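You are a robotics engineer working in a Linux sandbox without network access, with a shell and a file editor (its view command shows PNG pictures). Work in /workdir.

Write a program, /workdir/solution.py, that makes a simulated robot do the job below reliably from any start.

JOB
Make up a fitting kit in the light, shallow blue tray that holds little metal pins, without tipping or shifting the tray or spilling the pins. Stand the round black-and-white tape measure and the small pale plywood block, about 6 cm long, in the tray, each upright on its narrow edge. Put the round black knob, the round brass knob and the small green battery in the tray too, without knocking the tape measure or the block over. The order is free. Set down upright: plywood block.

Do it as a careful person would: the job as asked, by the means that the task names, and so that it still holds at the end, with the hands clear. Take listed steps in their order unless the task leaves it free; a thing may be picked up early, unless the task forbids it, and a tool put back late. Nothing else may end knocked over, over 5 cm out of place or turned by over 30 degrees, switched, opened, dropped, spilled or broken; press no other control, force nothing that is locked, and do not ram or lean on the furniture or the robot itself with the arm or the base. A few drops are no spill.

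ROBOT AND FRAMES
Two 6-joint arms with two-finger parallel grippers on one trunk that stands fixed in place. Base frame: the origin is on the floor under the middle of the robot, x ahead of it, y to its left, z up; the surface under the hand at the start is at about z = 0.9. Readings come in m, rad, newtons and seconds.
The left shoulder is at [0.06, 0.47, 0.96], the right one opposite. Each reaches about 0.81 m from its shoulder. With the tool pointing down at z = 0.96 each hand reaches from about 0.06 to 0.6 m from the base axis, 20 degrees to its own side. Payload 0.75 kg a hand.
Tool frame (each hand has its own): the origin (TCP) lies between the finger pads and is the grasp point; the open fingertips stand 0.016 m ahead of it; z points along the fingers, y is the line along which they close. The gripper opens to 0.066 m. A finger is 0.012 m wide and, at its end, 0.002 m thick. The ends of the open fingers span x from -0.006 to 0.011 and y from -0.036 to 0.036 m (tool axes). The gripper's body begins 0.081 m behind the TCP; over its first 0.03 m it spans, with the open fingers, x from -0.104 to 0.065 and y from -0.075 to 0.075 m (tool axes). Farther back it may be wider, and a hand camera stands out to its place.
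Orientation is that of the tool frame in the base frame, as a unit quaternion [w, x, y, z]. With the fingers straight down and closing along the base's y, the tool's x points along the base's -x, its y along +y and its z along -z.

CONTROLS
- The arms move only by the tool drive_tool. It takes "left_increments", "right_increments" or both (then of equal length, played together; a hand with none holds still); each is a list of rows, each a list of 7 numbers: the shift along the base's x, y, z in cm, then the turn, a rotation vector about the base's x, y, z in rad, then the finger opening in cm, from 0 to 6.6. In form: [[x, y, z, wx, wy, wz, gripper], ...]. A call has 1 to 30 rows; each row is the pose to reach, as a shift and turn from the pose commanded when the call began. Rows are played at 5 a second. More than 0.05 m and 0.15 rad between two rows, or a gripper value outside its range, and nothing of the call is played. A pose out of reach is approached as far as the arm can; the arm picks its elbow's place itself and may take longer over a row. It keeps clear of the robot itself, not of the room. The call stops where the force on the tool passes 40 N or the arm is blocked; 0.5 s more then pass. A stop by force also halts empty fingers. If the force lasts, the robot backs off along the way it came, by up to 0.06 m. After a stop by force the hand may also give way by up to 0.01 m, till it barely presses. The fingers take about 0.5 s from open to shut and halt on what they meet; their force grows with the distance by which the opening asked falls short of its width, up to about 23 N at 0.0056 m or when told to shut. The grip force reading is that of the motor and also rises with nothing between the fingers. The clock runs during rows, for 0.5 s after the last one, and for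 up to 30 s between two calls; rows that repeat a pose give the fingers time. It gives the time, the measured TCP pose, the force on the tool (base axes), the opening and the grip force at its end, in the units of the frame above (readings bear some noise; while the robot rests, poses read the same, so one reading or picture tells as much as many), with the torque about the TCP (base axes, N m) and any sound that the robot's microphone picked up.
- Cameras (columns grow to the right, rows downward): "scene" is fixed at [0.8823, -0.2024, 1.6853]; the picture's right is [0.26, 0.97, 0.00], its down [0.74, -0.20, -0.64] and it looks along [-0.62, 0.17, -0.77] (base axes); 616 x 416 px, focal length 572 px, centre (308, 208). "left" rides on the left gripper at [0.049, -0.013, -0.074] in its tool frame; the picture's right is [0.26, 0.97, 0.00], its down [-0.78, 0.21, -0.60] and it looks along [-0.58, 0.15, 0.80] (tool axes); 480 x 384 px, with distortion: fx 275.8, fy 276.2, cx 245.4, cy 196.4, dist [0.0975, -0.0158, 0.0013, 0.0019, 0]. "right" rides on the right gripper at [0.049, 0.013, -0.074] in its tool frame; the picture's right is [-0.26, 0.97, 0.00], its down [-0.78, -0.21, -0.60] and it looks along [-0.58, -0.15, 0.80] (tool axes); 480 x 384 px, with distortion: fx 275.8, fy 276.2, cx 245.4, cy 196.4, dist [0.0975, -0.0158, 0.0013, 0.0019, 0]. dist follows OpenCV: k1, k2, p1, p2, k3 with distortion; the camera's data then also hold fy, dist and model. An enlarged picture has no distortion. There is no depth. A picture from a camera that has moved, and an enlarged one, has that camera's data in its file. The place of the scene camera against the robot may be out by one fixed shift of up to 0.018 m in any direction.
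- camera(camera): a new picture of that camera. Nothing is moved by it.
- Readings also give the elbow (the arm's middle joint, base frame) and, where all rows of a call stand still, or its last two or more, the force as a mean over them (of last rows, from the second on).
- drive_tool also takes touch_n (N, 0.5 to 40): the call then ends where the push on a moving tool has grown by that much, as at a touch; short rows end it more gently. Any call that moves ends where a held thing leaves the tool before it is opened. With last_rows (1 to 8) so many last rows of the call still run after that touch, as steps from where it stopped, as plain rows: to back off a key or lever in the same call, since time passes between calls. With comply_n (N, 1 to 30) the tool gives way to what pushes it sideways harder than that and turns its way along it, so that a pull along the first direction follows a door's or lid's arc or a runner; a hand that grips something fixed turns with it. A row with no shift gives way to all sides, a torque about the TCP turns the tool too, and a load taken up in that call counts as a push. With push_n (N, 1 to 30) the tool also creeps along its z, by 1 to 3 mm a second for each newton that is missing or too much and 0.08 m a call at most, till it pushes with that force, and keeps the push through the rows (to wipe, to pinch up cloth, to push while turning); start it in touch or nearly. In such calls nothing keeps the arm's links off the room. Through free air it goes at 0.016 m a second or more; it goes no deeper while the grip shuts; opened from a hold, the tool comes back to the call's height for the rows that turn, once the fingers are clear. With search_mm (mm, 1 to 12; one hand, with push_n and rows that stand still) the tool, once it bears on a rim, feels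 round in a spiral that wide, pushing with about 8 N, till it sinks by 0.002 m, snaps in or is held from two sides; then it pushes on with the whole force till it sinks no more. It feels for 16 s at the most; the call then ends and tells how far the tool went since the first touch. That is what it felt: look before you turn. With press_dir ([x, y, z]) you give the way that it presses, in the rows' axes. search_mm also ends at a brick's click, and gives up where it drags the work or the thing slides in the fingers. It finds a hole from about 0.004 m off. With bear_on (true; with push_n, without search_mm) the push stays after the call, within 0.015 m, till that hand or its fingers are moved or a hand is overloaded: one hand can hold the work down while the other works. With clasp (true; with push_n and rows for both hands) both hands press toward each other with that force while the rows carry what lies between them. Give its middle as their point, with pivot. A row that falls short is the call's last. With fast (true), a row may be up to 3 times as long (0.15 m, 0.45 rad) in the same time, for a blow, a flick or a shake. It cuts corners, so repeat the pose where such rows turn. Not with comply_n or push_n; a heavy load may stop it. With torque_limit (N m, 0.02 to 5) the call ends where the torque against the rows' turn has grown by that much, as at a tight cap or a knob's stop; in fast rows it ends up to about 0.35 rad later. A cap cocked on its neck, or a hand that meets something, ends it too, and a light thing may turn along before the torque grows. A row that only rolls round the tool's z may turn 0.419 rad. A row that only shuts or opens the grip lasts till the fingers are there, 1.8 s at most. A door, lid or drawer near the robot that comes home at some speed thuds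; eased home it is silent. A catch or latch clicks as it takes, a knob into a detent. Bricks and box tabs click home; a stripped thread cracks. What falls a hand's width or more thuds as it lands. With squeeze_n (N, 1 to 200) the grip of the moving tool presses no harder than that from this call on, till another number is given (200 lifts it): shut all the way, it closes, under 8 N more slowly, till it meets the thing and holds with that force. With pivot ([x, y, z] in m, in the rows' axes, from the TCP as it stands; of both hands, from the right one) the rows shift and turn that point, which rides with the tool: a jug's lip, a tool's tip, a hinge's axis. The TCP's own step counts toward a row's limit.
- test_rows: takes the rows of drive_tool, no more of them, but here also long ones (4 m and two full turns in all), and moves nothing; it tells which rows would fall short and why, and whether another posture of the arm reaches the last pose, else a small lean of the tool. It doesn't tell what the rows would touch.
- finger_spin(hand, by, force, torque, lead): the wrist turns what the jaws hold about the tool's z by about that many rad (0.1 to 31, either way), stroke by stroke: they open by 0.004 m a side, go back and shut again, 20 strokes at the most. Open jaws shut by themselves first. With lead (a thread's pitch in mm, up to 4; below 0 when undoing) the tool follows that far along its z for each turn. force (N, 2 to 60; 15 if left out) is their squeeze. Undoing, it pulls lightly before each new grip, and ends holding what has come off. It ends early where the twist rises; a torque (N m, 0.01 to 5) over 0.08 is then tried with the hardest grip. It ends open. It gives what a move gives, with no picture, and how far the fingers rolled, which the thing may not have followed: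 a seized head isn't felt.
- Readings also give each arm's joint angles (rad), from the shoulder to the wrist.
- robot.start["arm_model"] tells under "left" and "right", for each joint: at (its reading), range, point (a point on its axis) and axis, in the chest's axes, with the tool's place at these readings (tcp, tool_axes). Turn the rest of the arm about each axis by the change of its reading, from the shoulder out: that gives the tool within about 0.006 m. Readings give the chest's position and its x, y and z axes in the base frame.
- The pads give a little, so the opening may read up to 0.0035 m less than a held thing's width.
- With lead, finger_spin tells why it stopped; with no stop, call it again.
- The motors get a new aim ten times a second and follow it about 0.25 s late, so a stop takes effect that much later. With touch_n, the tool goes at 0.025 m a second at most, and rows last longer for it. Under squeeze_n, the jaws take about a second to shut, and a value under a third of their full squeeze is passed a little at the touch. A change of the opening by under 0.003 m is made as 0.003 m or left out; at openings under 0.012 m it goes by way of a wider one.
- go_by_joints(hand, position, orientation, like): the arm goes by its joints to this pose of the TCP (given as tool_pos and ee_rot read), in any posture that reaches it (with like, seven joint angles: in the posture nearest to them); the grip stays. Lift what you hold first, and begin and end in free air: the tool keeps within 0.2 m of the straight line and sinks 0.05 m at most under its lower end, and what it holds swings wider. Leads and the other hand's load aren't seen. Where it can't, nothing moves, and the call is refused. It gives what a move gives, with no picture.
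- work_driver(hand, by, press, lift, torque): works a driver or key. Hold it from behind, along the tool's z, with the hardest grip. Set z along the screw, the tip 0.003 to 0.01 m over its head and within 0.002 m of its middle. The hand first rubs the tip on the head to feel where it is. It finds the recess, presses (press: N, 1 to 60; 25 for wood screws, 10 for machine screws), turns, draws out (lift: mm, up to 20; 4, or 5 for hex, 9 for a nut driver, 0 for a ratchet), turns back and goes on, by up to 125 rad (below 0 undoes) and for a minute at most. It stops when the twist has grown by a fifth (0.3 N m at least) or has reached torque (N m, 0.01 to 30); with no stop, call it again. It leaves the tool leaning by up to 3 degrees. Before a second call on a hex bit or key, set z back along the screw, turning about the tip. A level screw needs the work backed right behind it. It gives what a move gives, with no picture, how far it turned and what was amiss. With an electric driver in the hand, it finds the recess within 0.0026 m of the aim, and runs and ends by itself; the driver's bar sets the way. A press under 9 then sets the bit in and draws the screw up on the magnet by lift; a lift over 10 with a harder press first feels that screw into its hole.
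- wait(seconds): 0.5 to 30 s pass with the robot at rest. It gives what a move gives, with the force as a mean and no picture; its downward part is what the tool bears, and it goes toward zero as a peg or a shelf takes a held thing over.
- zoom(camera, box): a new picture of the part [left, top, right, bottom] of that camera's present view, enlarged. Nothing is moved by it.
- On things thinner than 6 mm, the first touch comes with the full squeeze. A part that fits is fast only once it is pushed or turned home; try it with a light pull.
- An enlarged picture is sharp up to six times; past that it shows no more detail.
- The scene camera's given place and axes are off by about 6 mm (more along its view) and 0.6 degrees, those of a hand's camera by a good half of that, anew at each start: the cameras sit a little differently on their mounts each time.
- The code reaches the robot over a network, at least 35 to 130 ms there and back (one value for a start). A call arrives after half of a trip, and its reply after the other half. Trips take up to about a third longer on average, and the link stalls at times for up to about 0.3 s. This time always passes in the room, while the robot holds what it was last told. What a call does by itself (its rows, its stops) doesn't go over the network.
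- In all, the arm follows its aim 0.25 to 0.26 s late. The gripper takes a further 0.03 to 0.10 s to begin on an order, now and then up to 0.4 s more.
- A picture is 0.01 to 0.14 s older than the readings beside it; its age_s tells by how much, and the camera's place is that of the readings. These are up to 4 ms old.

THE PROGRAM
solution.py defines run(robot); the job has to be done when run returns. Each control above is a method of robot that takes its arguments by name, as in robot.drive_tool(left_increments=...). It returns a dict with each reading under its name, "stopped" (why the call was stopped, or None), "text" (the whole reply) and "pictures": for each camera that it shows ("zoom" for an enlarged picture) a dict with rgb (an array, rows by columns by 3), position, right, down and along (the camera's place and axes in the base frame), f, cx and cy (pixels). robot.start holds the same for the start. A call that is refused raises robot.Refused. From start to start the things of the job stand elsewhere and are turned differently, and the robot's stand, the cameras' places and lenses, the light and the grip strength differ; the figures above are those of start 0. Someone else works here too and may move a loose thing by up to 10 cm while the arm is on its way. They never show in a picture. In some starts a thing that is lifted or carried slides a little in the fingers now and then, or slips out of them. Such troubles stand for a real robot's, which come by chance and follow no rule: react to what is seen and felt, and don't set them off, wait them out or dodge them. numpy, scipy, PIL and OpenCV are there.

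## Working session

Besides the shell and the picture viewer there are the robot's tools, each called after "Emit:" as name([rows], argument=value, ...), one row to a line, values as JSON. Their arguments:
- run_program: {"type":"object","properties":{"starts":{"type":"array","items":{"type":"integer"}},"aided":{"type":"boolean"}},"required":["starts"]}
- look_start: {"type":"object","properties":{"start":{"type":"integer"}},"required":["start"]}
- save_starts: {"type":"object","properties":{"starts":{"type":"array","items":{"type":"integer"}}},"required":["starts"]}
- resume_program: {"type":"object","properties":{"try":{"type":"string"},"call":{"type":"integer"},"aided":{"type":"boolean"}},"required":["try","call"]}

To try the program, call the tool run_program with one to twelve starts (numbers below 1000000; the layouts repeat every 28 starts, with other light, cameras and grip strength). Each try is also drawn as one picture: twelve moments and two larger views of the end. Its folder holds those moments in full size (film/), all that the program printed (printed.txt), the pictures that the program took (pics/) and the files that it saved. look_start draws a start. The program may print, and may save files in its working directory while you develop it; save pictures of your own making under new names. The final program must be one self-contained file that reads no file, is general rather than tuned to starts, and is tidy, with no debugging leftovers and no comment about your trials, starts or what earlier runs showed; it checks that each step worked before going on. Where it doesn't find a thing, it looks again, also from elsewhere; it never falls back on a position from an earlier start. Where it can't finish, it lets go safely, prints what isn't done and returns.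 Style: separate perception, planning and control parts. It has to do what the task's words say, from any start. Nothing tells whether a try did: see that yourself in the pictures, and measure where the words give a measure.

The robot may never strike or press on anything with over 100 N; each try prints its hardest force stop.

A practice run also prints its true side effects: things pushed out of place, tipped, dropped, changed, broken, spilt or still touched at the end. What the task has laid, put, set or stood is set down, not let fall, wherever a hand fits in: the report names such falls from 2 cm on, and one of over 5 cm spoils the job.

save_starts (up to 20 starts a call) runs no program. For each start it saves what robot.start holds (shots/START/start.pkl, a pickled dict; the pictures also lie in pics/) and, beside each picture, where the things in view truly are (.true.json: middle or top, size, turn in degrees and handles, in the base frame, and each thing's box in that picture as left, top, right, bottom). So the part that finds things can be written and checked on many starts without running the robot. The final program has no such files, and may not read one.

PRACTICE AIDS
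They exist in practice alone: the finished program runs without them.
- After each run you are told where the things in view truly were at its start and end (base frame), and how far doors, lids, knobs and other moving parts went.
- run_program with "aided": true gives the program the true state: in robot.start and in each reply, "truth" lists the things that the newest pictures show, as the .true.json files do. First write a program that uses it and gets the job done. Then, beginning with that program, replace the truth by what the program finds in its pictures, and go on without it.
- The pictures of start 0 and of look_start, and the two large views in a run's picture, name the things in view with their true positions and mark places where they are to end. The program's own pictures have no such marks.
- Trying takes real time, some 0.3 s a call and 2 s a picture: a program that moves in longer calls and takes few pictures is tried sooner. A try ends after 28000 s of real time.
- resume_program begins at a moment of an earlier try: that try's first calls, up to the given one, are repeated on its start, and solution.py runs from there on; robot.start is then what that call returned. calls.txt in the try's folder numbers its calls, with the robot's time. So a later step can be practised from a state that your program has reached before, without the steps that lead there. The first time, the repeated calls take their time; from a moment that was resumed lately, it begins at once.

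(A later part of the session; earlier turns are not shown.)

```bash
cd /workdir; cat src/00_head.py src/10_shapes.py
```

```text
"""Make up a fitting kit: five small things go into the blue pin tray.

Perception  fits the known outlines of the tray and of the things to the pictures, and solves for
            their places together with the errors of the cameras and of the arms' readings.
Planning    shares out the bare part of the tray's floor, and looks for grasps and paths that are
            within reach and clear of everything else.
Control     drives the soft joints through their friction, picks, carries and sets down, and
            checks every step.
"""
from contextlib import contextmanager
from dataclasses import dataclass, replace
from functools import cache

import cv2
import numpy as np
from scipy import ndimage
from scipy.linalg import block_diag
from scipy.spatial import ConvexHull
from scipy.spatial.transform import Rotation

MM = 1e-3
DEG = np.pi / 180
UP = np.array([0.0, 0.0, 1.0])
HANDS = ("left", "right")
BENCH_Z = 0.9
FULL_OPENING = 66 * MM


# ======================================================================================
# Geometry. A pose is a 4 x 4 matrix; a twist is a shift followed by a rotation vector.
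# ======================================================================================

def rotation(vector):
    return cv2.Rodrigues(np.asarray(vector, float))[0]


def rotation_vector(matrix):
    skew = 0.5 * np.array([matrix[2, 1] - matrix[1, 2], matrix[0, 2] - matrix[2, 0], matrix[1, 0] - matrix[0, 1]])
    sine, cosine = np.sqrt(skew @ skew), 0.5 * (np.trace(matrix) - 1)
    if cosine < -0.9:
        return Rotation.from_matrix(matrix).as_rotvec()
    return skew * (np.arctan2(sine, cosine) / sine if sine > 1e-9 else 1.0)


def turn_about(axis, angle):
    """Rotation matrices about coordinate axis 0, 1 or 2, for one angle or an array of them."""
    angle = np.asarray(angle, float)
    first, second = (axis + 1) % 3, (axis + 2) % 3
    matrix = np.zeros(angle.shape + (3, 3))
    matrix[..., axis, axis] = 1
    matrix[..., first, first] = matrix[..., second, second] = np.cos(angle)
    matrix[..., second, first] = np.sin(angle)
    matrix[..., first, second] = -np.sin(angle)
    return matrix


def make_pose(position=(0, 0, 0), axes=np.eye(3)):
    position, axes = np.asarray(position, float), np.asarray(axes, float)
    pose = np.zeros(np.broadcast_shapes(position.shape[:-1], axes.shape[:-2]) + (4, 4))
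    pose[..., :3, :3], pose[..., :3, 3], pose[..., 3, 3] = axes, position, 1
    return pose


def inverse(pose):
    axes = np.swapaxes(pose[..., :3, :3], -1, -2)
    return make_pose(-(axes @ pose[..., :3, 3:])[..., 0], axes)


def transform(pose, points):
    return points @ np.swapaxes(pose[..., :3, :3], -1, -2) + pose[..., None, :3, 3]


def shifted(pose, shift):
    return make_pose(pose[..., :3, 3] + shift, pose[..., :3, :3])


def twisted(pose, twist):
    """The pose shifted, and turned about its own origin, along the axes of its parent frame."""
    return make_pose(pose[:3, 3] + twist[:3], rotation(twist[3:6]) @ pose[:3, :3])


def twist_between(start, end):
    return np.concatenate([end[:3, 3] - start[:3, 3], rotation_vector(end[:3, :3] @ start[:3, :3].T)])


def lever(arm):
    """The matrix that carries a twist over to a point at the end of this lever arm."""
    matrix = np.eye(6)
    matrix[:3, 3:] = [[0, arm[2], -arm[1]], [-arm[2], 0, arm[0]], [arm[1], -arm[0], 0]]
    return matrix


def level_pose(position, yaw):
    return make_pose(position, turn_about(2, yaw))


def yaw_of(pose):
    """The turn about the vertical, read from the y axis, which stays level when a tool leans."""
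    return np.arctan2(-pose[..., 0, 1], pose[..., 1, 1])


def tilt_of(pose):
    return np.arccos(np.clip(pose[2, 2], -1, 1))


def bearing(vectors):
    return np.arctan2(vectors[..., 1], vectors[..., 0])


def length(vectors):
    return np.linalg.norm(vectors, axis=-1)


def wrapped(angle, period=2 * np.pi):
    return (angle + period / 2) % period - period / 2


def grid(*ranges):
    """All combinations of the given values, one to a row."""
    return np.stack(np.meshgrid(*ranges, indexing="ij"), -1).reshape(-1, len(ranges))


def depth_within(outline, points):
    """How far the points lie within the convex hull of the outline, seen from above; outside it is negative."""
    sides = ConvexHull(outline[:, :2]).equations
    return -(points[..., :2] @ sides[:, :2].T + sides[:, 2]).max(-1)


class Kinematics:
    """Closed-form kinematics of one arm: waist, shoulder, elbow and a spherical wrist."""

    MOVING = [0, 1, 3, 4, 5, 6]
    AXES = [2, 1, 1, 2, 1, 2]

    def __init__(self, start, hand):
        model = start["arm_model"][hand]
        at, points, axes, limits = (np.array(model[key])[self.MOVING] for key in ("at", "point", "axis", "range"))
        points = np.vstack([points, model["tcp"]]) + start["chest position"]
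        for joint in range(6):
            back = rotation(-at[joint] * axes[joint] / length(axes[joint]))
            points[joint + 1:] = (points[joint + 1:] - points[joint]) @ back.T + points[joint]
            axes[joint + 1:] = axes[joint + 1:] @ back.T
        self.signs = np.sign(axes[np.arange(6), self.AXES])
        self.limits = np.sort(limits * self.signs[:, None], axis=1)
        self.shoulder = points[1]
        self.upper_arm = (points[2] - points[1]) * [1, 0, 1]
        self.forearm = length(points[4] - points[2])
        self.hand = length(points[6] - points[4])
        self.straight = np.arctan2(self.upper_arm[0], self.upper_arm[2])

    def from_reading(self, angles):
        return np.array(angles)[self.MOVING] * self.signs

    def chain(self, joints):
        """The tool's pose, and a point on the axis and the axis of each joint."""
        frames = [np.eye(3)]
        for axis, angle in zip(self.AXES, joints):
            frames.append(frames[-1] @ turn_about(axis, angle))
        elbow = self.shoulder + frames[2] @ self.upper_arm
        wrist = elbow + frames[3][:, 2] * self.forearm
        points = np.array([self.shoulder, self.shoulder, elbow, wrist, wrist, wrist])
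        axes = np.array([frame[:, axis] for frame, axis in zip(frames[1:], self.AXES)])
        return make_pose(wrist + frames[6][:, 2] * self.hand, frames[6]), points, axes

    def forward(self, joints):
        return self.chain(joints)[0]

    def solve(self, poses):
        """Elbow-up joint angles for one or many tool poses; out of reach, the elbow comes out straight."""
        wrist = poses[..., :3, 3] - poses[..., :3, 2] * self.hand - self.shoulder
        upper = length(self.upper_arm)
        cosine = (length(wrist) ** 2 - upper ** 2 - self.forearm ** 2) / (2 * upper * self.forearm)
        bend = np.arccos(np.clip(cosine, -1, 1))
        waist = bearing(wrist)
        shoulder = (np.arctan2(length(wrist[..., :2]), wrist[..., 2]) - self.straight
                    - np.arctan2(self.forearm * np.sin(bend), upper + self.forearm * np.cos(bend)))
        elbow = bend + self.straight
        rest = turn_about(1, -shoulder - elbow) @ turn_about(2, -waist) @ poses[..., :3, :3]
        return np.stack([waist, shoulder, elbow, np.arctan2(rest[..., 1, 2], rest[..., 0, 2]),
                         np.arccos(np.clip(rest[..., 2, 2], -1, 1)), np.arctan2(rest[..., 2, 1], -rest[..., 2, 0])], -1)

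    def bend(self, joints):
        return joints[..., 2] - self.straight

    def slack(self, joints):
        """How far (rad) the joints are from their limits and from singular postures; below 0 they won't do."""
        low = np.maximum(self.limits[:, 0] + 0.08, [-1.6, -1.2, self.straight + 0.2, -1.7, 0.3, -np.pi])
        high = np.minimum(self.limits[:, 1] - 0.08, [1.6, 1.2, 2.7, 1.7, np.pi, np.pi])
        return np.minimum(joints - low, high - joints).min(-1)


def tool_axes(heading, lean):
    """Tool axes with the fingers down, leaning by `lean` toward `heading`; the camera looks that way."""
    return turn_about(2, heading) @ turn_about(1, np.pi - np.asarray(lean))


# ======================================================================================
# Shapes. Each has its origin in the middle of its foot and its longest side along x.
# ======================================================================================

ROUND = 24
WALL = 3.5 * MM
RIM_HEIGHT = 35 * MM
FLOOR_HEIGHT = 3.2 * MM
PIN_HEIGHT = 5 * MM
TRAY_HALF = np.array([100, 65]) * MM


class Part:
    """A convex piece of a shape, of one colour."""

    def __init__(self, corners_mm, colour, creases_mm=None):
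        self.corners = np.asarray(corners_mm, float) * MM
        self.planes = np.unique(ConvexHull(self.corners).equations.round(6), axis=0)
        self.colour = colour
        self.creases = None if creases_mm is None else np.asarray(creases_mm, float) * MM

    def moved(self, pose):
        creases = None if self.creases is None else transform(pose, self.creases) / MM
        return Part(transform(pose, self.corners) / MM, self.colour, creases)

    def entry(self, eye, points, grow=0.0):
        """Where the rays from the eye enter the part: 1 is at their points, infinity a miss."""
        height = self.planes[:, :3] @ eye + self.planes[:, 3] - grow
        slope = (points - eye) @ self.planes[:, :3].T
        crossing = -height / np.where(np.abs(slope) < 1e-12, 1e-12, slope)
        enter = np.where(slope <= -1e-12, crossing, 0).max(1)
        leave = np.where(slope > -1e-12, crossing, np.inf).min(1)
        return np.where(enter < leave, enter, np.inf)

    def edges(self, eye):
        """Start and end of the edges to look for: the creases, or else the silhouette, clockwise."""
        if self.creases is not None:
            return self.creases[:, 0], self.creases[:, 1]
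        ahead = -self.planes[np.argmax(self.planes[:, :3] @ eye + self.planes[:, 3]), :3]
        right = np.cross(ahead, np.eye(3)[np.argmin(np.abs(ahead))])
        seen = (self.corners - eye) @ np.array([right, np.cross(ahead, right), ahead]).T
        flat = (seen[:, :2] / np.maximum(seen[:, 2:], 1e-4)).astype(np.float32)
        ring = self.corners[cv2.convexHull(flat, returnPoints=False)[:, 0]]
        return ring, np.roll(ring, -1, axis=0)


class Shape:
    """A rigid thing made of convex parts, in one of the stances in which it can rest."""

    def __init__(self, parts, hold_mm=(0, 0, 0), symmetry=2, upright=np.eye(4)):
        self.parts = parts
        self.colour = parts[0].colour
        self.hold = np.array(hold_mm) * MM  # where the pads belong
        self.symmetry = symmetry  # at how many turns about the vertical it looks the same
        self.like_turns = level_pose((0, 0, 0), np.arange(symmetry) * 2 * np.pi / symmetry)
        self.upright = upright  # the frame of its upright stance within this one
        self.corners = np.vstack([part.corners for part in parts])
        self.low, self.high = self.corners.min(0), self.corners.max(0)
        self.middle = (self.low + self.high) / 2
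        self.radius = length(self.corners - self.middle).max()

    def tipped(self, axis, degrees, symmetry):
        axes = turn_about(axis, degrees * DEG)
        corners = self.corners @ axes.T
        pose = make_pose(-corners.min(0) - np.ptp(corners, axis=0) * [0.5, 0.5, 0], axes)
        return Shape([part.moved(pose) for part in self.parts], transform(pose, self.hold[None])[0] / MM, symmetry, pose)

    def flat_distance(self, points):
        """How far points (in its frame) are outside the shape as seen from above; inside it is negative."""
        rounding = self.high[0] if self.symmetry == ROUND else 1 * MM
        x, y = (np.abs(points[..., axis]) - (self.high[axis] - rounding) for axis in (0, 1))
        return np.hypot(np.maximum(x, 0), np.maximum(y, 0)) + np.minimum(np.maximum(x, y), 0) - rounding

    def ground_plan(self, below=np.inf):
        """Points on the ground that cover what there is of the shape under the given height."""
        corners = self.corners[self.corners[:, 2] < below]
        low, high = corners.min(0), corners.max(0)
        points = grid(*(np.linspace(low[axis], high[axis], 2 + int((high - low)[axis] / (9 * MM))) for axis in (0, 1)), [0.0])
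        if self.symmetry == ROUND:
            points *= np.abs(points).max(1, keepdims=True) / np.maximum(length(points)[:, None], 1e-9)
        return points

    def entry(self, eye, points, grow=0.0):
        result = np.full(len(points), np.inf)
        rays = (points - eye) / length(points - eye)[:, None]
        near = length(np.cross(rays, self.middle - eye)) < self.radius + 2 * abs(grow)
        if near.any():
            result[near] = np.min([part.entry(eye, points[near], grow) for part in self.parts], axis=0)
        return result

    def outline(self, eye, spacing):
        """Points, tangents and colours along the edges that show from the eye (in the shape's frame)."""
        pieces = []
        for part in self.parts:
            if part.colour is None:
                continue
            starts, ends = part.edges(eye)
            lengths = length(ends - starts)
            marks = np.concatenate([[0], np.cumsum(lengths)])
            along = np.arange(spacing / 2, marks[-1], spacing)
            edge = np.searchsorted(marks, along) - 1
            tangents = (ends - starts)[edge] / lengths[edge, None]
            points = starts[edge] + tangents * (along - marks[edge])[:, None]
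            shows = part.entry(eye, points, -0.05 * MM) > 0.999
            for other in self.parts:
                if other is not part:
                    entry = other.entry(eye, points, -0.2 * MM)
                    shows &= np.isinf(entry) if other.colour in (part.colour, None) else entry > 1
                    if part.colour == "white" and other.colour == "black":
                        shows &= np.isfinite(entry)
            pieces.append((points[shows], tangents[shows], np.full(shows.sum(), part.colour)))
        return [np.concatenate(column) for column in zip(*pieces)]


def rounded_rectangle(half_x, half_y, radius, z, steps=4):
    angles = (np.arange(4)[:, None] + np.linspace(0, 1, steps)).ravel() * np.pi / 2
    quadrants = np.repeat([[1, 1], [-1, 1], [-1, -1], [1, -1]], steps, axis=0)
    flat = quadrants * [half_x - radius, half_y - radius] + radius * np.c_[np.cos(angles), np.sin(angles)]
    return np.c_[flat, np.full(len(flat), z)]


def lathed(profile, steps=24):
    angles = np.arange(steps) * 2 * np.pi / steps
    return np.vstack([np.c_[r * np.cos(angles), r * np.sin(angles), np.full(steps, z)] for r, z in profile])


def bevelled_box(half_x, half_y, radius, profile):
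    return np.vstack([rounded_rectangle(half_x - inset, half_y - inset, radius - inset / 2, z) for inset, z in profile])


def tray_shape():
    return Shape([Part(bevelled_box(100.2, 65.2, 11.3, [(1.7, 0.1), (0.1, 3.1), (0, 33.1), (1.4, 34.2)]), "blue")])


def tray_walls():
    x, y = TRAY_HALF / MM
    return Shape([Part(grid(xs, ys, [0, RIM_HEIGHT / MM]), "blue") for side in (-1, 1)
                  for xs, ys in (([-x, x], side * np.array([y - 3, y])), (side * np.array([x - 3, x]), [-y, y]))])


def block_shape():
    corners = grid([-30, 30], [-9, 9], [0, 50])
    creases = [(a, b) for a in corners for b in corners if (a != b).sum() == 1 and (a <= b).all()]
    return Shape([Part(corners, "wood", creases)], (0, 0, 36))


def battery_shape():
    return Shape([Part(bevelled_box(24, 13, 2.8, [(1.4, 0.2), (0, 1.9), (0, 14.9), (1.4, 16.6)]), "green")], (0, 0, 8.4))


def knob_shape(colour):
    return Shape([Part(lathed([(6, 16), (15.9, 22.3), (16, 28.8), (10, 31), (2, 32)]), colour),
                  Part(lathed([(8, 0), (8, 0.6), (5.5, 7)], 12), colour),
                  Part(lathed([(5.5, 6.5), (5.8, 17)], 12), colour)], (0, 0, 25.5), ROUND)


def tape_shape():
    arc = np.linspace(0, 180, 15) * DEG
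    case = [[x, side * y, z] for inset, y in ((0, 13.2), (1.4, 15.4)) for side in (-1, 1)
            for x, z in [*zip((35.3 - inset) * np.cos(arc) - 0.6, 32.9 + (35.3 - inset) * np.sin(arc)),
                         (36.5 - inset, 2 + inset), (34.5 - inset, inset), (inset - 35.3, 2 + inset), (inset - 33.3, inset)]]
    discs = [lathed([(26.8, side * 12), (26.8, side * 18), (26, side * 18.7)])[:, [0, 2, 1]] + [-2, 0, 35] for side in (-1, 1)]
    button = lathed([(9.5, -3), (9, 2.5), (5, 5)], 10) @ turn_about(1, 36 * DEG).T + [20.5, 0, 61.5]
    return Shape([Part(case, "black"), *(Part(disc, "white") for disc in discs), Part(button, None)], (-1, 0, 44), 1)


def finger_pair(opening):
    """Both fingers, in the tool's frame."""
    blade = np.array([[x, y, 16.25] for x in (-1.5, 8.4) for y in (0, 1.8)] + [[x, y, -45] for x in (-23.1, 20.85) for y in (6, 28.3)])
    knuckle = np.array([[x, y, z] for y in (-3, 24) for x, z in ((17, -21), (28, -30), (32, -45), (30, -80), (-17, -80), (-13, -45))])
    return Shape([Part((corners + [0, opening / 2 / MM, 0]) * [1, side, 1], colour)
                  for side in (-1, 1) for corners, colour in ((blade, "black"), (knuckle, None))])


def hand_body(hand):
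    """The finger rail, the wrist, the hand camera and the housing opposite it, in the tool's frame."""
    camera_y = -14 if hand == "left" else 14
    boxes = [([-35, 35], [-75, 75], [-111, -81]), ([-35, 35], [-35, 35], [-230, -81]),
             ([36, 67], [camera_y - 16, camera_y + 16], [-111, -70]), ([-104, -35], [-25, 25], [-135, -86])]
    return Shape([Part(grid(*box), "black") for box in boxes])


def arm_links(shoulder, elbow, wrist):
    """A generous hull of the upper arm and of the forearm, in the base frame."""
    cube = grid(*[[-32, 32]] * 3)
    return Shape([Part(np.vstack([start / MM + cube, end / MM + cube]), "black") for start, end in ((shoulder, elbow), (elbow, wrist))])


@dataclass(eq=False)
class Thing:
    """Something to be found: its stances, the upright one first, and in which of them it stays where."""
    name: str
    stances: list
    mass: float = 0.0
    must_stand: bool = False
    shape: Shape = None
    stay: "Stay" = None

    @property
    def pose(self):
        return self.stay.pose

    @property
    def middle(self):
        return transform(self.pose, self.shape.middle[None])[0]

    @property
    def stands(self):
        """Whether it is upright, and rests neither on a pin at one side nor on another thing."""
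        return self.shape is self.stances[0] and abs(self.pose[2, 1]) < np.sin(7 * DEG) and tilt_of(self.pose) < 15 * DEG


def kit_things():
    tape, block, battery = tape_shape(), block_shape(), battery_shape()
    knobs = [(colour, knob_shape(colour), mass) for colour, mass in (("brass", 0.06), ("black", 0.03))]
    return [Thing("tape measure", [tape, tape.tipped(0, 90, 1), tape.tipped(0, -90, 1), tape.tipped(1, -90, 1)], 0.18, must_stand=True),
            Thing("plywood block", [block, block.tipped(0, 90, 2), block.tipped(1, 90, 2)], 0.03, must_stand=True),
            Thing("battery", [battery, battery.tipped(0, 90, 2), battery.tipped(1, 90, 2)], 0.045),
            *(Thing(f"{colour} knob", [knob, knob.tipped(1, 70.5, 1), knob.tipped(1, 180, ROUND)], mass) for colour, knob, mass in knobs)]
```

```bash
cd /workdir; cat src/20_view.py
```

```text
# ======================================================================================
# Perception, part 1: finding a shape in one picture.
# Colours are reckoned as multiples of the bench's colour, which takes out light and cast.
# ======================================================================================

# Per colour: the mix of red, green and blue that drops on leaving it, and the least drop that counts.
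EDGE_CUES = {
    "blue": ((-1, 0, 1), 0.06),
    "green": ((-0.5, 1, -0.5), 0.05),
    "brass": ((1, 0, -1), 0.07),
    "black": ((-0.15, -0.25, -0.6), 0.06),
    "white": ((0.15, 0.25, 0.6), 0.12),
    "wood": (None, 0.014),
}
MAP_MARGIN = 50
FOUND_DOUBT = np.diag(np.square([8 * MM, 8 * MM, 4 * MM, 2 * DEG, 2 * DEG, 10 * DEG]))
TUMBLED_DOUBT = np.diag(np.square([6 * MM, 6 * MM, 5 * MM, 10 * DEG, 10 * DEG, 10 * DEG]))


def has_colour(pixels, colour):
    red, green, blue = np.moveaxis(pixels, -1, 0)
    if colour == "blue":
        return (blue > 1.6 * red) & (blue > 1.2 * green) & (blue - red > 0.14)
    if colour == "green":
        return (green > 1.3 * red) & (green > 1.15 * blue) & (green > 0.15)
    if colour == "brass":
        return (blue < 0.68 * green) & (green > 0.6 * red) & (red > 0.85 * green) & (red > 0.3)
    if colour == "black":
        return (pixels.max(-1) < 0.6) & (blue - red < 0.16) & (blue > 0.9 * red - 0.01) & (green < 1.15 * blue + 0.02)
    return (red > 0.3) & (blue > 0.68 * red) & (blue < 1.3 * red) & (green > 0.8 * red) & (green < 1.2 * red)


def edge_cues(pixels, colour):
    """Channels in which an edge of that colour shows. Glossy black is told from dark blue and green by their hue."""
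    mix = EDGE_CUES[colour][0]
    if mix is None:
        return pixels
    cues = [pixels @ np.float32(mix)]
    if colour == "black":
        red, other = pixels[..., 0], pixels[..., 1:].max(-1)
        cues.append(-0.9 * np.maximum((other - red) / (other + red + 0.15), 0))
    return np.stack(cues, -1)


def edge_strength(drops, colour):
    """How plainly these drops of the cues mark an edge; from 1 on it counts. Wood may be lighter or darker than the bench."""
    mix, least = EDGE_CUES[colour]
    return (np.hypot(drops.mean(-1), 0.7 * (drops[..., 0] - drops[..., 2])) if mix is None else drops.max(-1)) / least


class View:
    """A picture with its lens, and the best estimate of where it was taken from."""

    def __init__(self, picture, bench_colour, pose, source=None, fixtures=()):
        self.image = picture["rgb"].astype(np.float32) / np.float32(bench_colour)
        self.size = np.array(self.image.shape[1::-1])
        self.focal = np.array([picture["f"], picture.get("fy", picture["f"])])
        self.centre = np.array([picture["cx"], picture["cy"]]) - 0.5
        self.distortion = np.array(picture.get("dist", np.zeros(5)), float)
        self.pose = pose
        self.source = source  # the camera's name and its arm's joint readings
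        self.fixtures = fixtures  # (shape, pose) of the robot's own parts

    @property
    def eye(self):
        return self.pose[:3, 3]

    def project(self, points):
        local = (points - self.eye) @ self.pose[:3, :3]
        x, y = np.moveaxis(local[..., :2] / np.maximum(local[..., 2:], 1e-4), -1, 0)
        k1, k2, p1, p2, _ = self.distortion
        a, b = np.clip(x, -1.2, 1.2), np.clip(y, -1.2, 1.2)
        square = a * a + b * b
        gain = 1 + square * (k1 + k2 * square)
        return self.centre + self.focal * np.stack([x * gain + 2 * p1 * a * b + p2 * (square + 2 * a * a),
                                                    y * gain + 2 * p2 * a * b + p1 * (square + 2 * b * b)], -1)

    def on_level(self, pixels, z):
        """The points at height z that show at these pixels; those above the horizon come out far away."""
        flat = ((pixels - self.centre) / self.focal).reshape(-1, 1, 2)
        flat = cv2.undistortPoints(flat, np.eye(3), self.distortion)[:, 0]
        rays = np.c_[flat, np.ones(len(flat))] @ self.pose[:3, :3].T
        return self.eye + rays * ((z - self.eye[2]) / np.minimum(rays[:, 2:], -1e-3))

    def frames(self, pixels, border=3):
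        return ((pixels >= border) & (pixels <= self.size - 1 - border)).all(-1)

    def pixels_per_metre(self, point):
        return self.focal[0] / max((point - self.eye) @ self.pose[:3, 2], 0.03)

    def sample(self, pixels):
        table = np.float32(pixels).reshape(len(pixels), -1, 2)
        colours = cv2.remap(self.image, table, None, cv2.INTER_LINEAR, borderMode=cv2.BORDER_REPLICATE)
        return colours.reshape(pixels.shape[:-1] + (3,))

    def shows(self, points, others, colour=None):
        """Which points are in the picture, with no other (shape, pose) in front, and none of that colour behind."""
        shows = self.frames(self.project(points))
        for shape, pose in [*self.fixtures, *others]:
            local = transform(inverse(pose), np.vstack([self.eye, points]))
            entry = shape.entry(local[0], local[1:], 1.5 * MM)
            shows &= np.isinf(entry) if shape.colour == colour else entry > 1
        return shows

    def outline(self, shape, pose, others=(), samples=130):
        eye = transform(inverse(pose), self.eye[None])[0]
        spacing = 2 * np.pi * shape.radius / samples
        points, tangents, colours = shape.outline(eye, spacing)
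        points, tangents = transform(pose, points), tangents @ pose[:3, :3].T
        shows = self.shows(points, others, shape.colour)
        points, tangents, colours = points[shows], tangents[shows], colours[shows]
        pixels = self.project(points)
        steps = (self.project(points + 0.01 * spacing * tangents) - pixels) * 100
        extents = np.maximum(length(steps), 1e-6)
        return Outline(points, pixels, steps[:, ::-1] * [1, -1] / extents[:, None], extents, colours,
                       shows.mean() if len(shows) else 0.0)

    def can_tell(self, shape, pose, others):
        """Whether enough of the shape would show at this pose, and large enough, to judge by."""
        return self.pixels_per_metre(pose[:3, 3]) * shape.radius > 19 and self.outline(shape, pose, others).share_in_view > 0.4

    def edge_offsets(self, outline, reach):
        """How far (pixels, along its normal) the likeliest edge is from each point, and whether there is one."""
        across = np.arange(-reach - 3, reach + 4)
        drops = np.zeros((len(outline.pixels), len(across)))
        for colour in np.unique(outline.colours):
            chosen = outline.colours == colour
            normals = outline.normals[chosen, None, None]
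            along = np.arange(-5, 6) if colour == "wood" else np.arange(-1, 2)
            profiles = self.sample(outline.pixels[chosen, None, None] + normals * across[:, None, None]
                                   + normals[..., ::-1] * [1, -1] * along[:, None]).mean(2)
            drops[chosen] = edge_strength(ndimage.correlate1d(edge_cues(profiles, colour), [0.3, 0.7, 0, -0.7, -0.3], axis=1), colour)
        before, here, after = drops[:, 2:-4], drops[:, 3:-3], drops[:, 4:-2]
        merit = np.minimum(here, 4 + 0.1 * here) * np.exp(-(across[3:-3] / reach) ** 2)
        merit *= (here >= before) & (here > after) & (here > 1)
        best = np.arange(len(merit)), merit.argmax(1)
        bend = np.minimum(before[best] - 2 * here[best] + after[best], -1e-6)
        return across[3:-3][best[1]] + np.clip((before[best] - after[best]) / (2 * bend), -1, 1), merit[best] > 0

    def search_maps(self, colour, shrink):
        """For 16 directions of the outward normal, how much each pixel of the shrunk picture looks like an
        edge of that colour; and which pixels have enough of the colour around them."""
        small = cv2.resize(self.image, None, fx=1 / shrink, fy=1 / shrink, interpolation=cv2.INTER_AREA)
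        cues, margin = edge_cues(small, colour), (MAP_MARGIN, MAP_MARGIN + 1)
        y, x = np.mgrid[-6:7, -6:7]
        maps = np.zeros((16,) + small.shape[:2], np.float32)
        for index, angle in enumerate(np.arange(8) * np.pi / 8):
            across, along = x * np.cos(angle) + y * np.sin(angle), y * np.cos(angle) - x * np.sin(angle)
            kernel = -across * np.exp(-across ** 2 / 1.3 - along ** 2 / (18 if colour == "wood" else 3))
            drops = cv2.filter2D(cues, -1, kernel / kernel[kernel > 0].sum()).reshape(cues.shape)
            if colour == "wood":
                drops -= cv2.blur(drops, (9, 9))
            maps[index], maps[index + 8] = (np.clip(edge_strength(side * drops, colour) / 2 - 0.2, 0, 1) for side in (1, -1))
        maps *= maps > 0.8 * maps.max(0)
        return ([np.pad((cv2.dilate(m, None) + cv2.blur(m, (3, 3))) / 2, margin) for m in maps],
                np.pad(cv2.blur(np.float32(has_colour(small, colour)), (25, 25)) > 0.1, margin))

    def colour_share(self, shape, pose, others):
        """The share of the shape's main part that shows in its own colour."""
        main = shape.parts[0]
        middle = main.corners.mean(0)
        points = np.vstack([middle + (main.corners - middle) * scale for scale in (0.5, 0.7, 0.88)])
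        eye = transform(inverse(pose), self.eye[None])[0]
        for part in shape.parts[1:]:
            if part.colour != main.colour:
                points = points[part.entry(eye, points) > 1]
        points = transform(pose, points)
        points = points[self.shows(points, others)]
        return has_colour(self.sample(self.project(points)), main.colour).mean() if len(points) else 0.0


@dataclass
class Outline:
    points: np.ndarray
    pixels: np.ndarray
    normals: np.ndarray
    extents: np.ndarray
    colours: np.ndarray
    share_in_view: float


@dataclass
class Match:
    """A shape's pose as one picture has it, and what that picture tells about twists of this pose."""
    shape: Shape
    pose: np.ndarray
    information: np.ndarray
    support: float  # the share of its outline that lies on edges
    least_support: float  # the same for the edges of the direction that fares worst
    colour_share: float
    share_in_view: float

    @property
    def quality(self):
        return self.support * min(1.0, self.colour_share / 0.7) * min(1.0, 0.7 + self.share_in_view / 2)

    def repeats(self, other):
        """Whether the other match has the same shape in nearly the same place."""
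        apart = transform(self.pose @ self.shape.like_turns, self.shape.corners) - transform(other.pose, self.shape.corners)
        return self.shape is other.shape and length(apart).mean(1).min() < 5 * MM


def fit_shape(view, shape, guess, doubt, others, reach):
    """Slide the shape's outline onto edges within `reach` of it; `doubt` is the covariance of the guess's twist."""
    pose, swell = guess, 0.0
    scale = view.pixels_per_metre(transform(guess, shape.middle[None])[0])
    tolerance = max(1.0, 0.5 * MM * scale)
    prior = np.linalg.inv(block_diag(doubt, (0.25 * tolerance) ** 2))
    for share in (1, 0.6, 0.35, 0.2, 0):
        outline = view.outline(shape, pose, others)
        if len(outline.points) < 12:
            return Match(shape, guess, np.zeros((6, 6)), 0.0, 0.0, 0.0, 0.0)
        window = int(np.clip(share * reach * scale, 2 * tolerance + 0.5, 30))
        offsets, found = view.edge_offsets(outline, window)
        by_shift = np.stack([((view.project(outline.points + 1e-5 * axis) - outline.pixels) * outline.normals).sum(1)
                             for axis in np.eye(3)], 1) / 1e-5
        slopes = np.c_[by_shift, np.cross(outline.points - pose[:3, 3], by_shift), np.ones(len(offsets))]
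        worth = np.minimum(outline.extents / (8 * tolerance), 1) * found / (0.3 * tolerance) ** 2
        gone, step = np.append(twist_between(guess, pose), swell), np.zeros(7)
        for width in np.geomspace(window, max(0.7 * tolerance, window / 5), 5):
            weights = worth / (1 + ((offsets - swell - slopes @ step) / width) ** 2) ** 2
            normal = slopes.T @ (slopes * weights[:, None])
            step = np.linalg.solve(normal + prior, slopes.T @ (weights * (offsets - swell)) - prior @ gone)
        close = found & (np.abs(offsets - slopes[:, :6] @ step[:6]) < 1.2 * tolerance)
        pose, swell = twisted(pose, step), swell + step[6]
    information = normal[:6, :6] - np.outer(normal[6, :6], normal[6, :6]) / (normal[6, 6] + prior[6, 6])
    by_direction = outline.extents * np.cos(bearing(outline.normals) - np.arange(0, 180, 10)[:, None] * DEG) ** 2 + 1e-6
    return Match(shape, pose, information, np.average(close, weights=outline.extents), min(by_direction @ close / by_direction.sum(1)),
                 view.colour_share(shape, pose, others), outline.share_in_view)


def scan_for_shape(view, search_maps, shape, poses, within):
    """Slide the outlines of the poses, all at one spot, over the picture, as far as `within` metres on
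    their level. Gives the best (score, shape, pose) for each."""
    middle = transform(poses[0], shape.middle[None])[0]
    shrink = max(1, round(shape.radius * view.pixels_per_metre(middle) / 24))
    around = view.project(middle + within * np.c_[grid([-1, 1], [-1, 1]), np.zeros(4)])
    low, high = np.maximum(around.min(0), 0) // shrink, np.minimum(around.max(0), view.size - 1) // shrink
    if (high <= low).any() or (middle - view.eye) @ view.pose[:3, 2] < 2 * shape.radius:
        return []
    (left, top), (width, height) = low.astype(int), (high - low + 1).astype(int)
    maps, coloured = search_maps(shape.colour, shrink)
    allowed = coloured[top + MAP_MARGIN:, left + MAP_MARGIN:][:height, :width].ravel()
    if not allowed.any():
        return []
    places = view.on_level((grid(np.arange(height), np.arange(width))[:, ::-1] + low + 0.5) * shrink - 0.5, middle[2])
    allowed = allowed & (np.abs(places - middle).max(1) <= within)
    results = []
    for pose in poses:
        eye = transform(inverse(pose), view.eye[None])[0]
        points, tangents, colours = shape.outline(eye, shape.radius / 9)
        points, tangents = transform(pose, points[colours == shape.colour]), tangents[colours == shape.colour] @ pose[:3, :3].T
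        pixels = view.project(points)
        steps = view.project(points + 1e-4 * tangents) - pixels
        directions = np.round(np.arctan2(-steps[:, 0], steps[:, 1]) * 8 / np.pi).astype(int) % 16
        corners = np.clip(np.round((pixels - view.project(middle)) / shrink), -MAP_MARGIN, MAP_MARGIN) + low + MAP_MARGIN
        weights = np.float32(length(steps) / length(steps).sum())
        scores = sum(weight * maps[direction][y:y + height, x:x + width]
                     for weight, direction, (x, y) in zip(weights, directions, corners.astype(int))).ravel() * allowed
        results.append((scores.max(), shape, shifted(pose, places[scores.argmax()] - middle)))
    return results


def search_for_shape(view, stances, centre, span, others):
    """The likeliest matches for a thing that rests within `span` of the centre, turned any way."""
    cells = int(np.ceil(span / (0.075 * length(centre - view.eye) + 5 * MM)))
    offsets = (2 * np.arange(cells) + 1 - cells) * span / cells
    search_maps, matches = cache(view.search_maps), []
    for shape in stances:
        yaws = [0.0] if shape.symmetry == ROUND else np.arange(0, 360 / shape.symmetry, 10) * DEG
        hits = [hit for spot in centre + grid(offsets, offsets, [0.0])
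                for hit in scan_for_shape(view, search_maps, shape, level_pose(spot, yaws), 1.1 * span / cells)]
        tried = []
        for score, _, pose in sorted(hits, key=lambda hit: -hit[0]):
            if score < 0.2 or len(tried) == 6:
                break
            if all(length(twist_between(pose, other) * [100, 100, 100, 4, 4, 4]) > 1 for other in tried):
                tried.append(pose)
                matches.append(fit_shape(view, shape, pose, FOUND_DOUBT, others, 6 * MM))
    return matches
```

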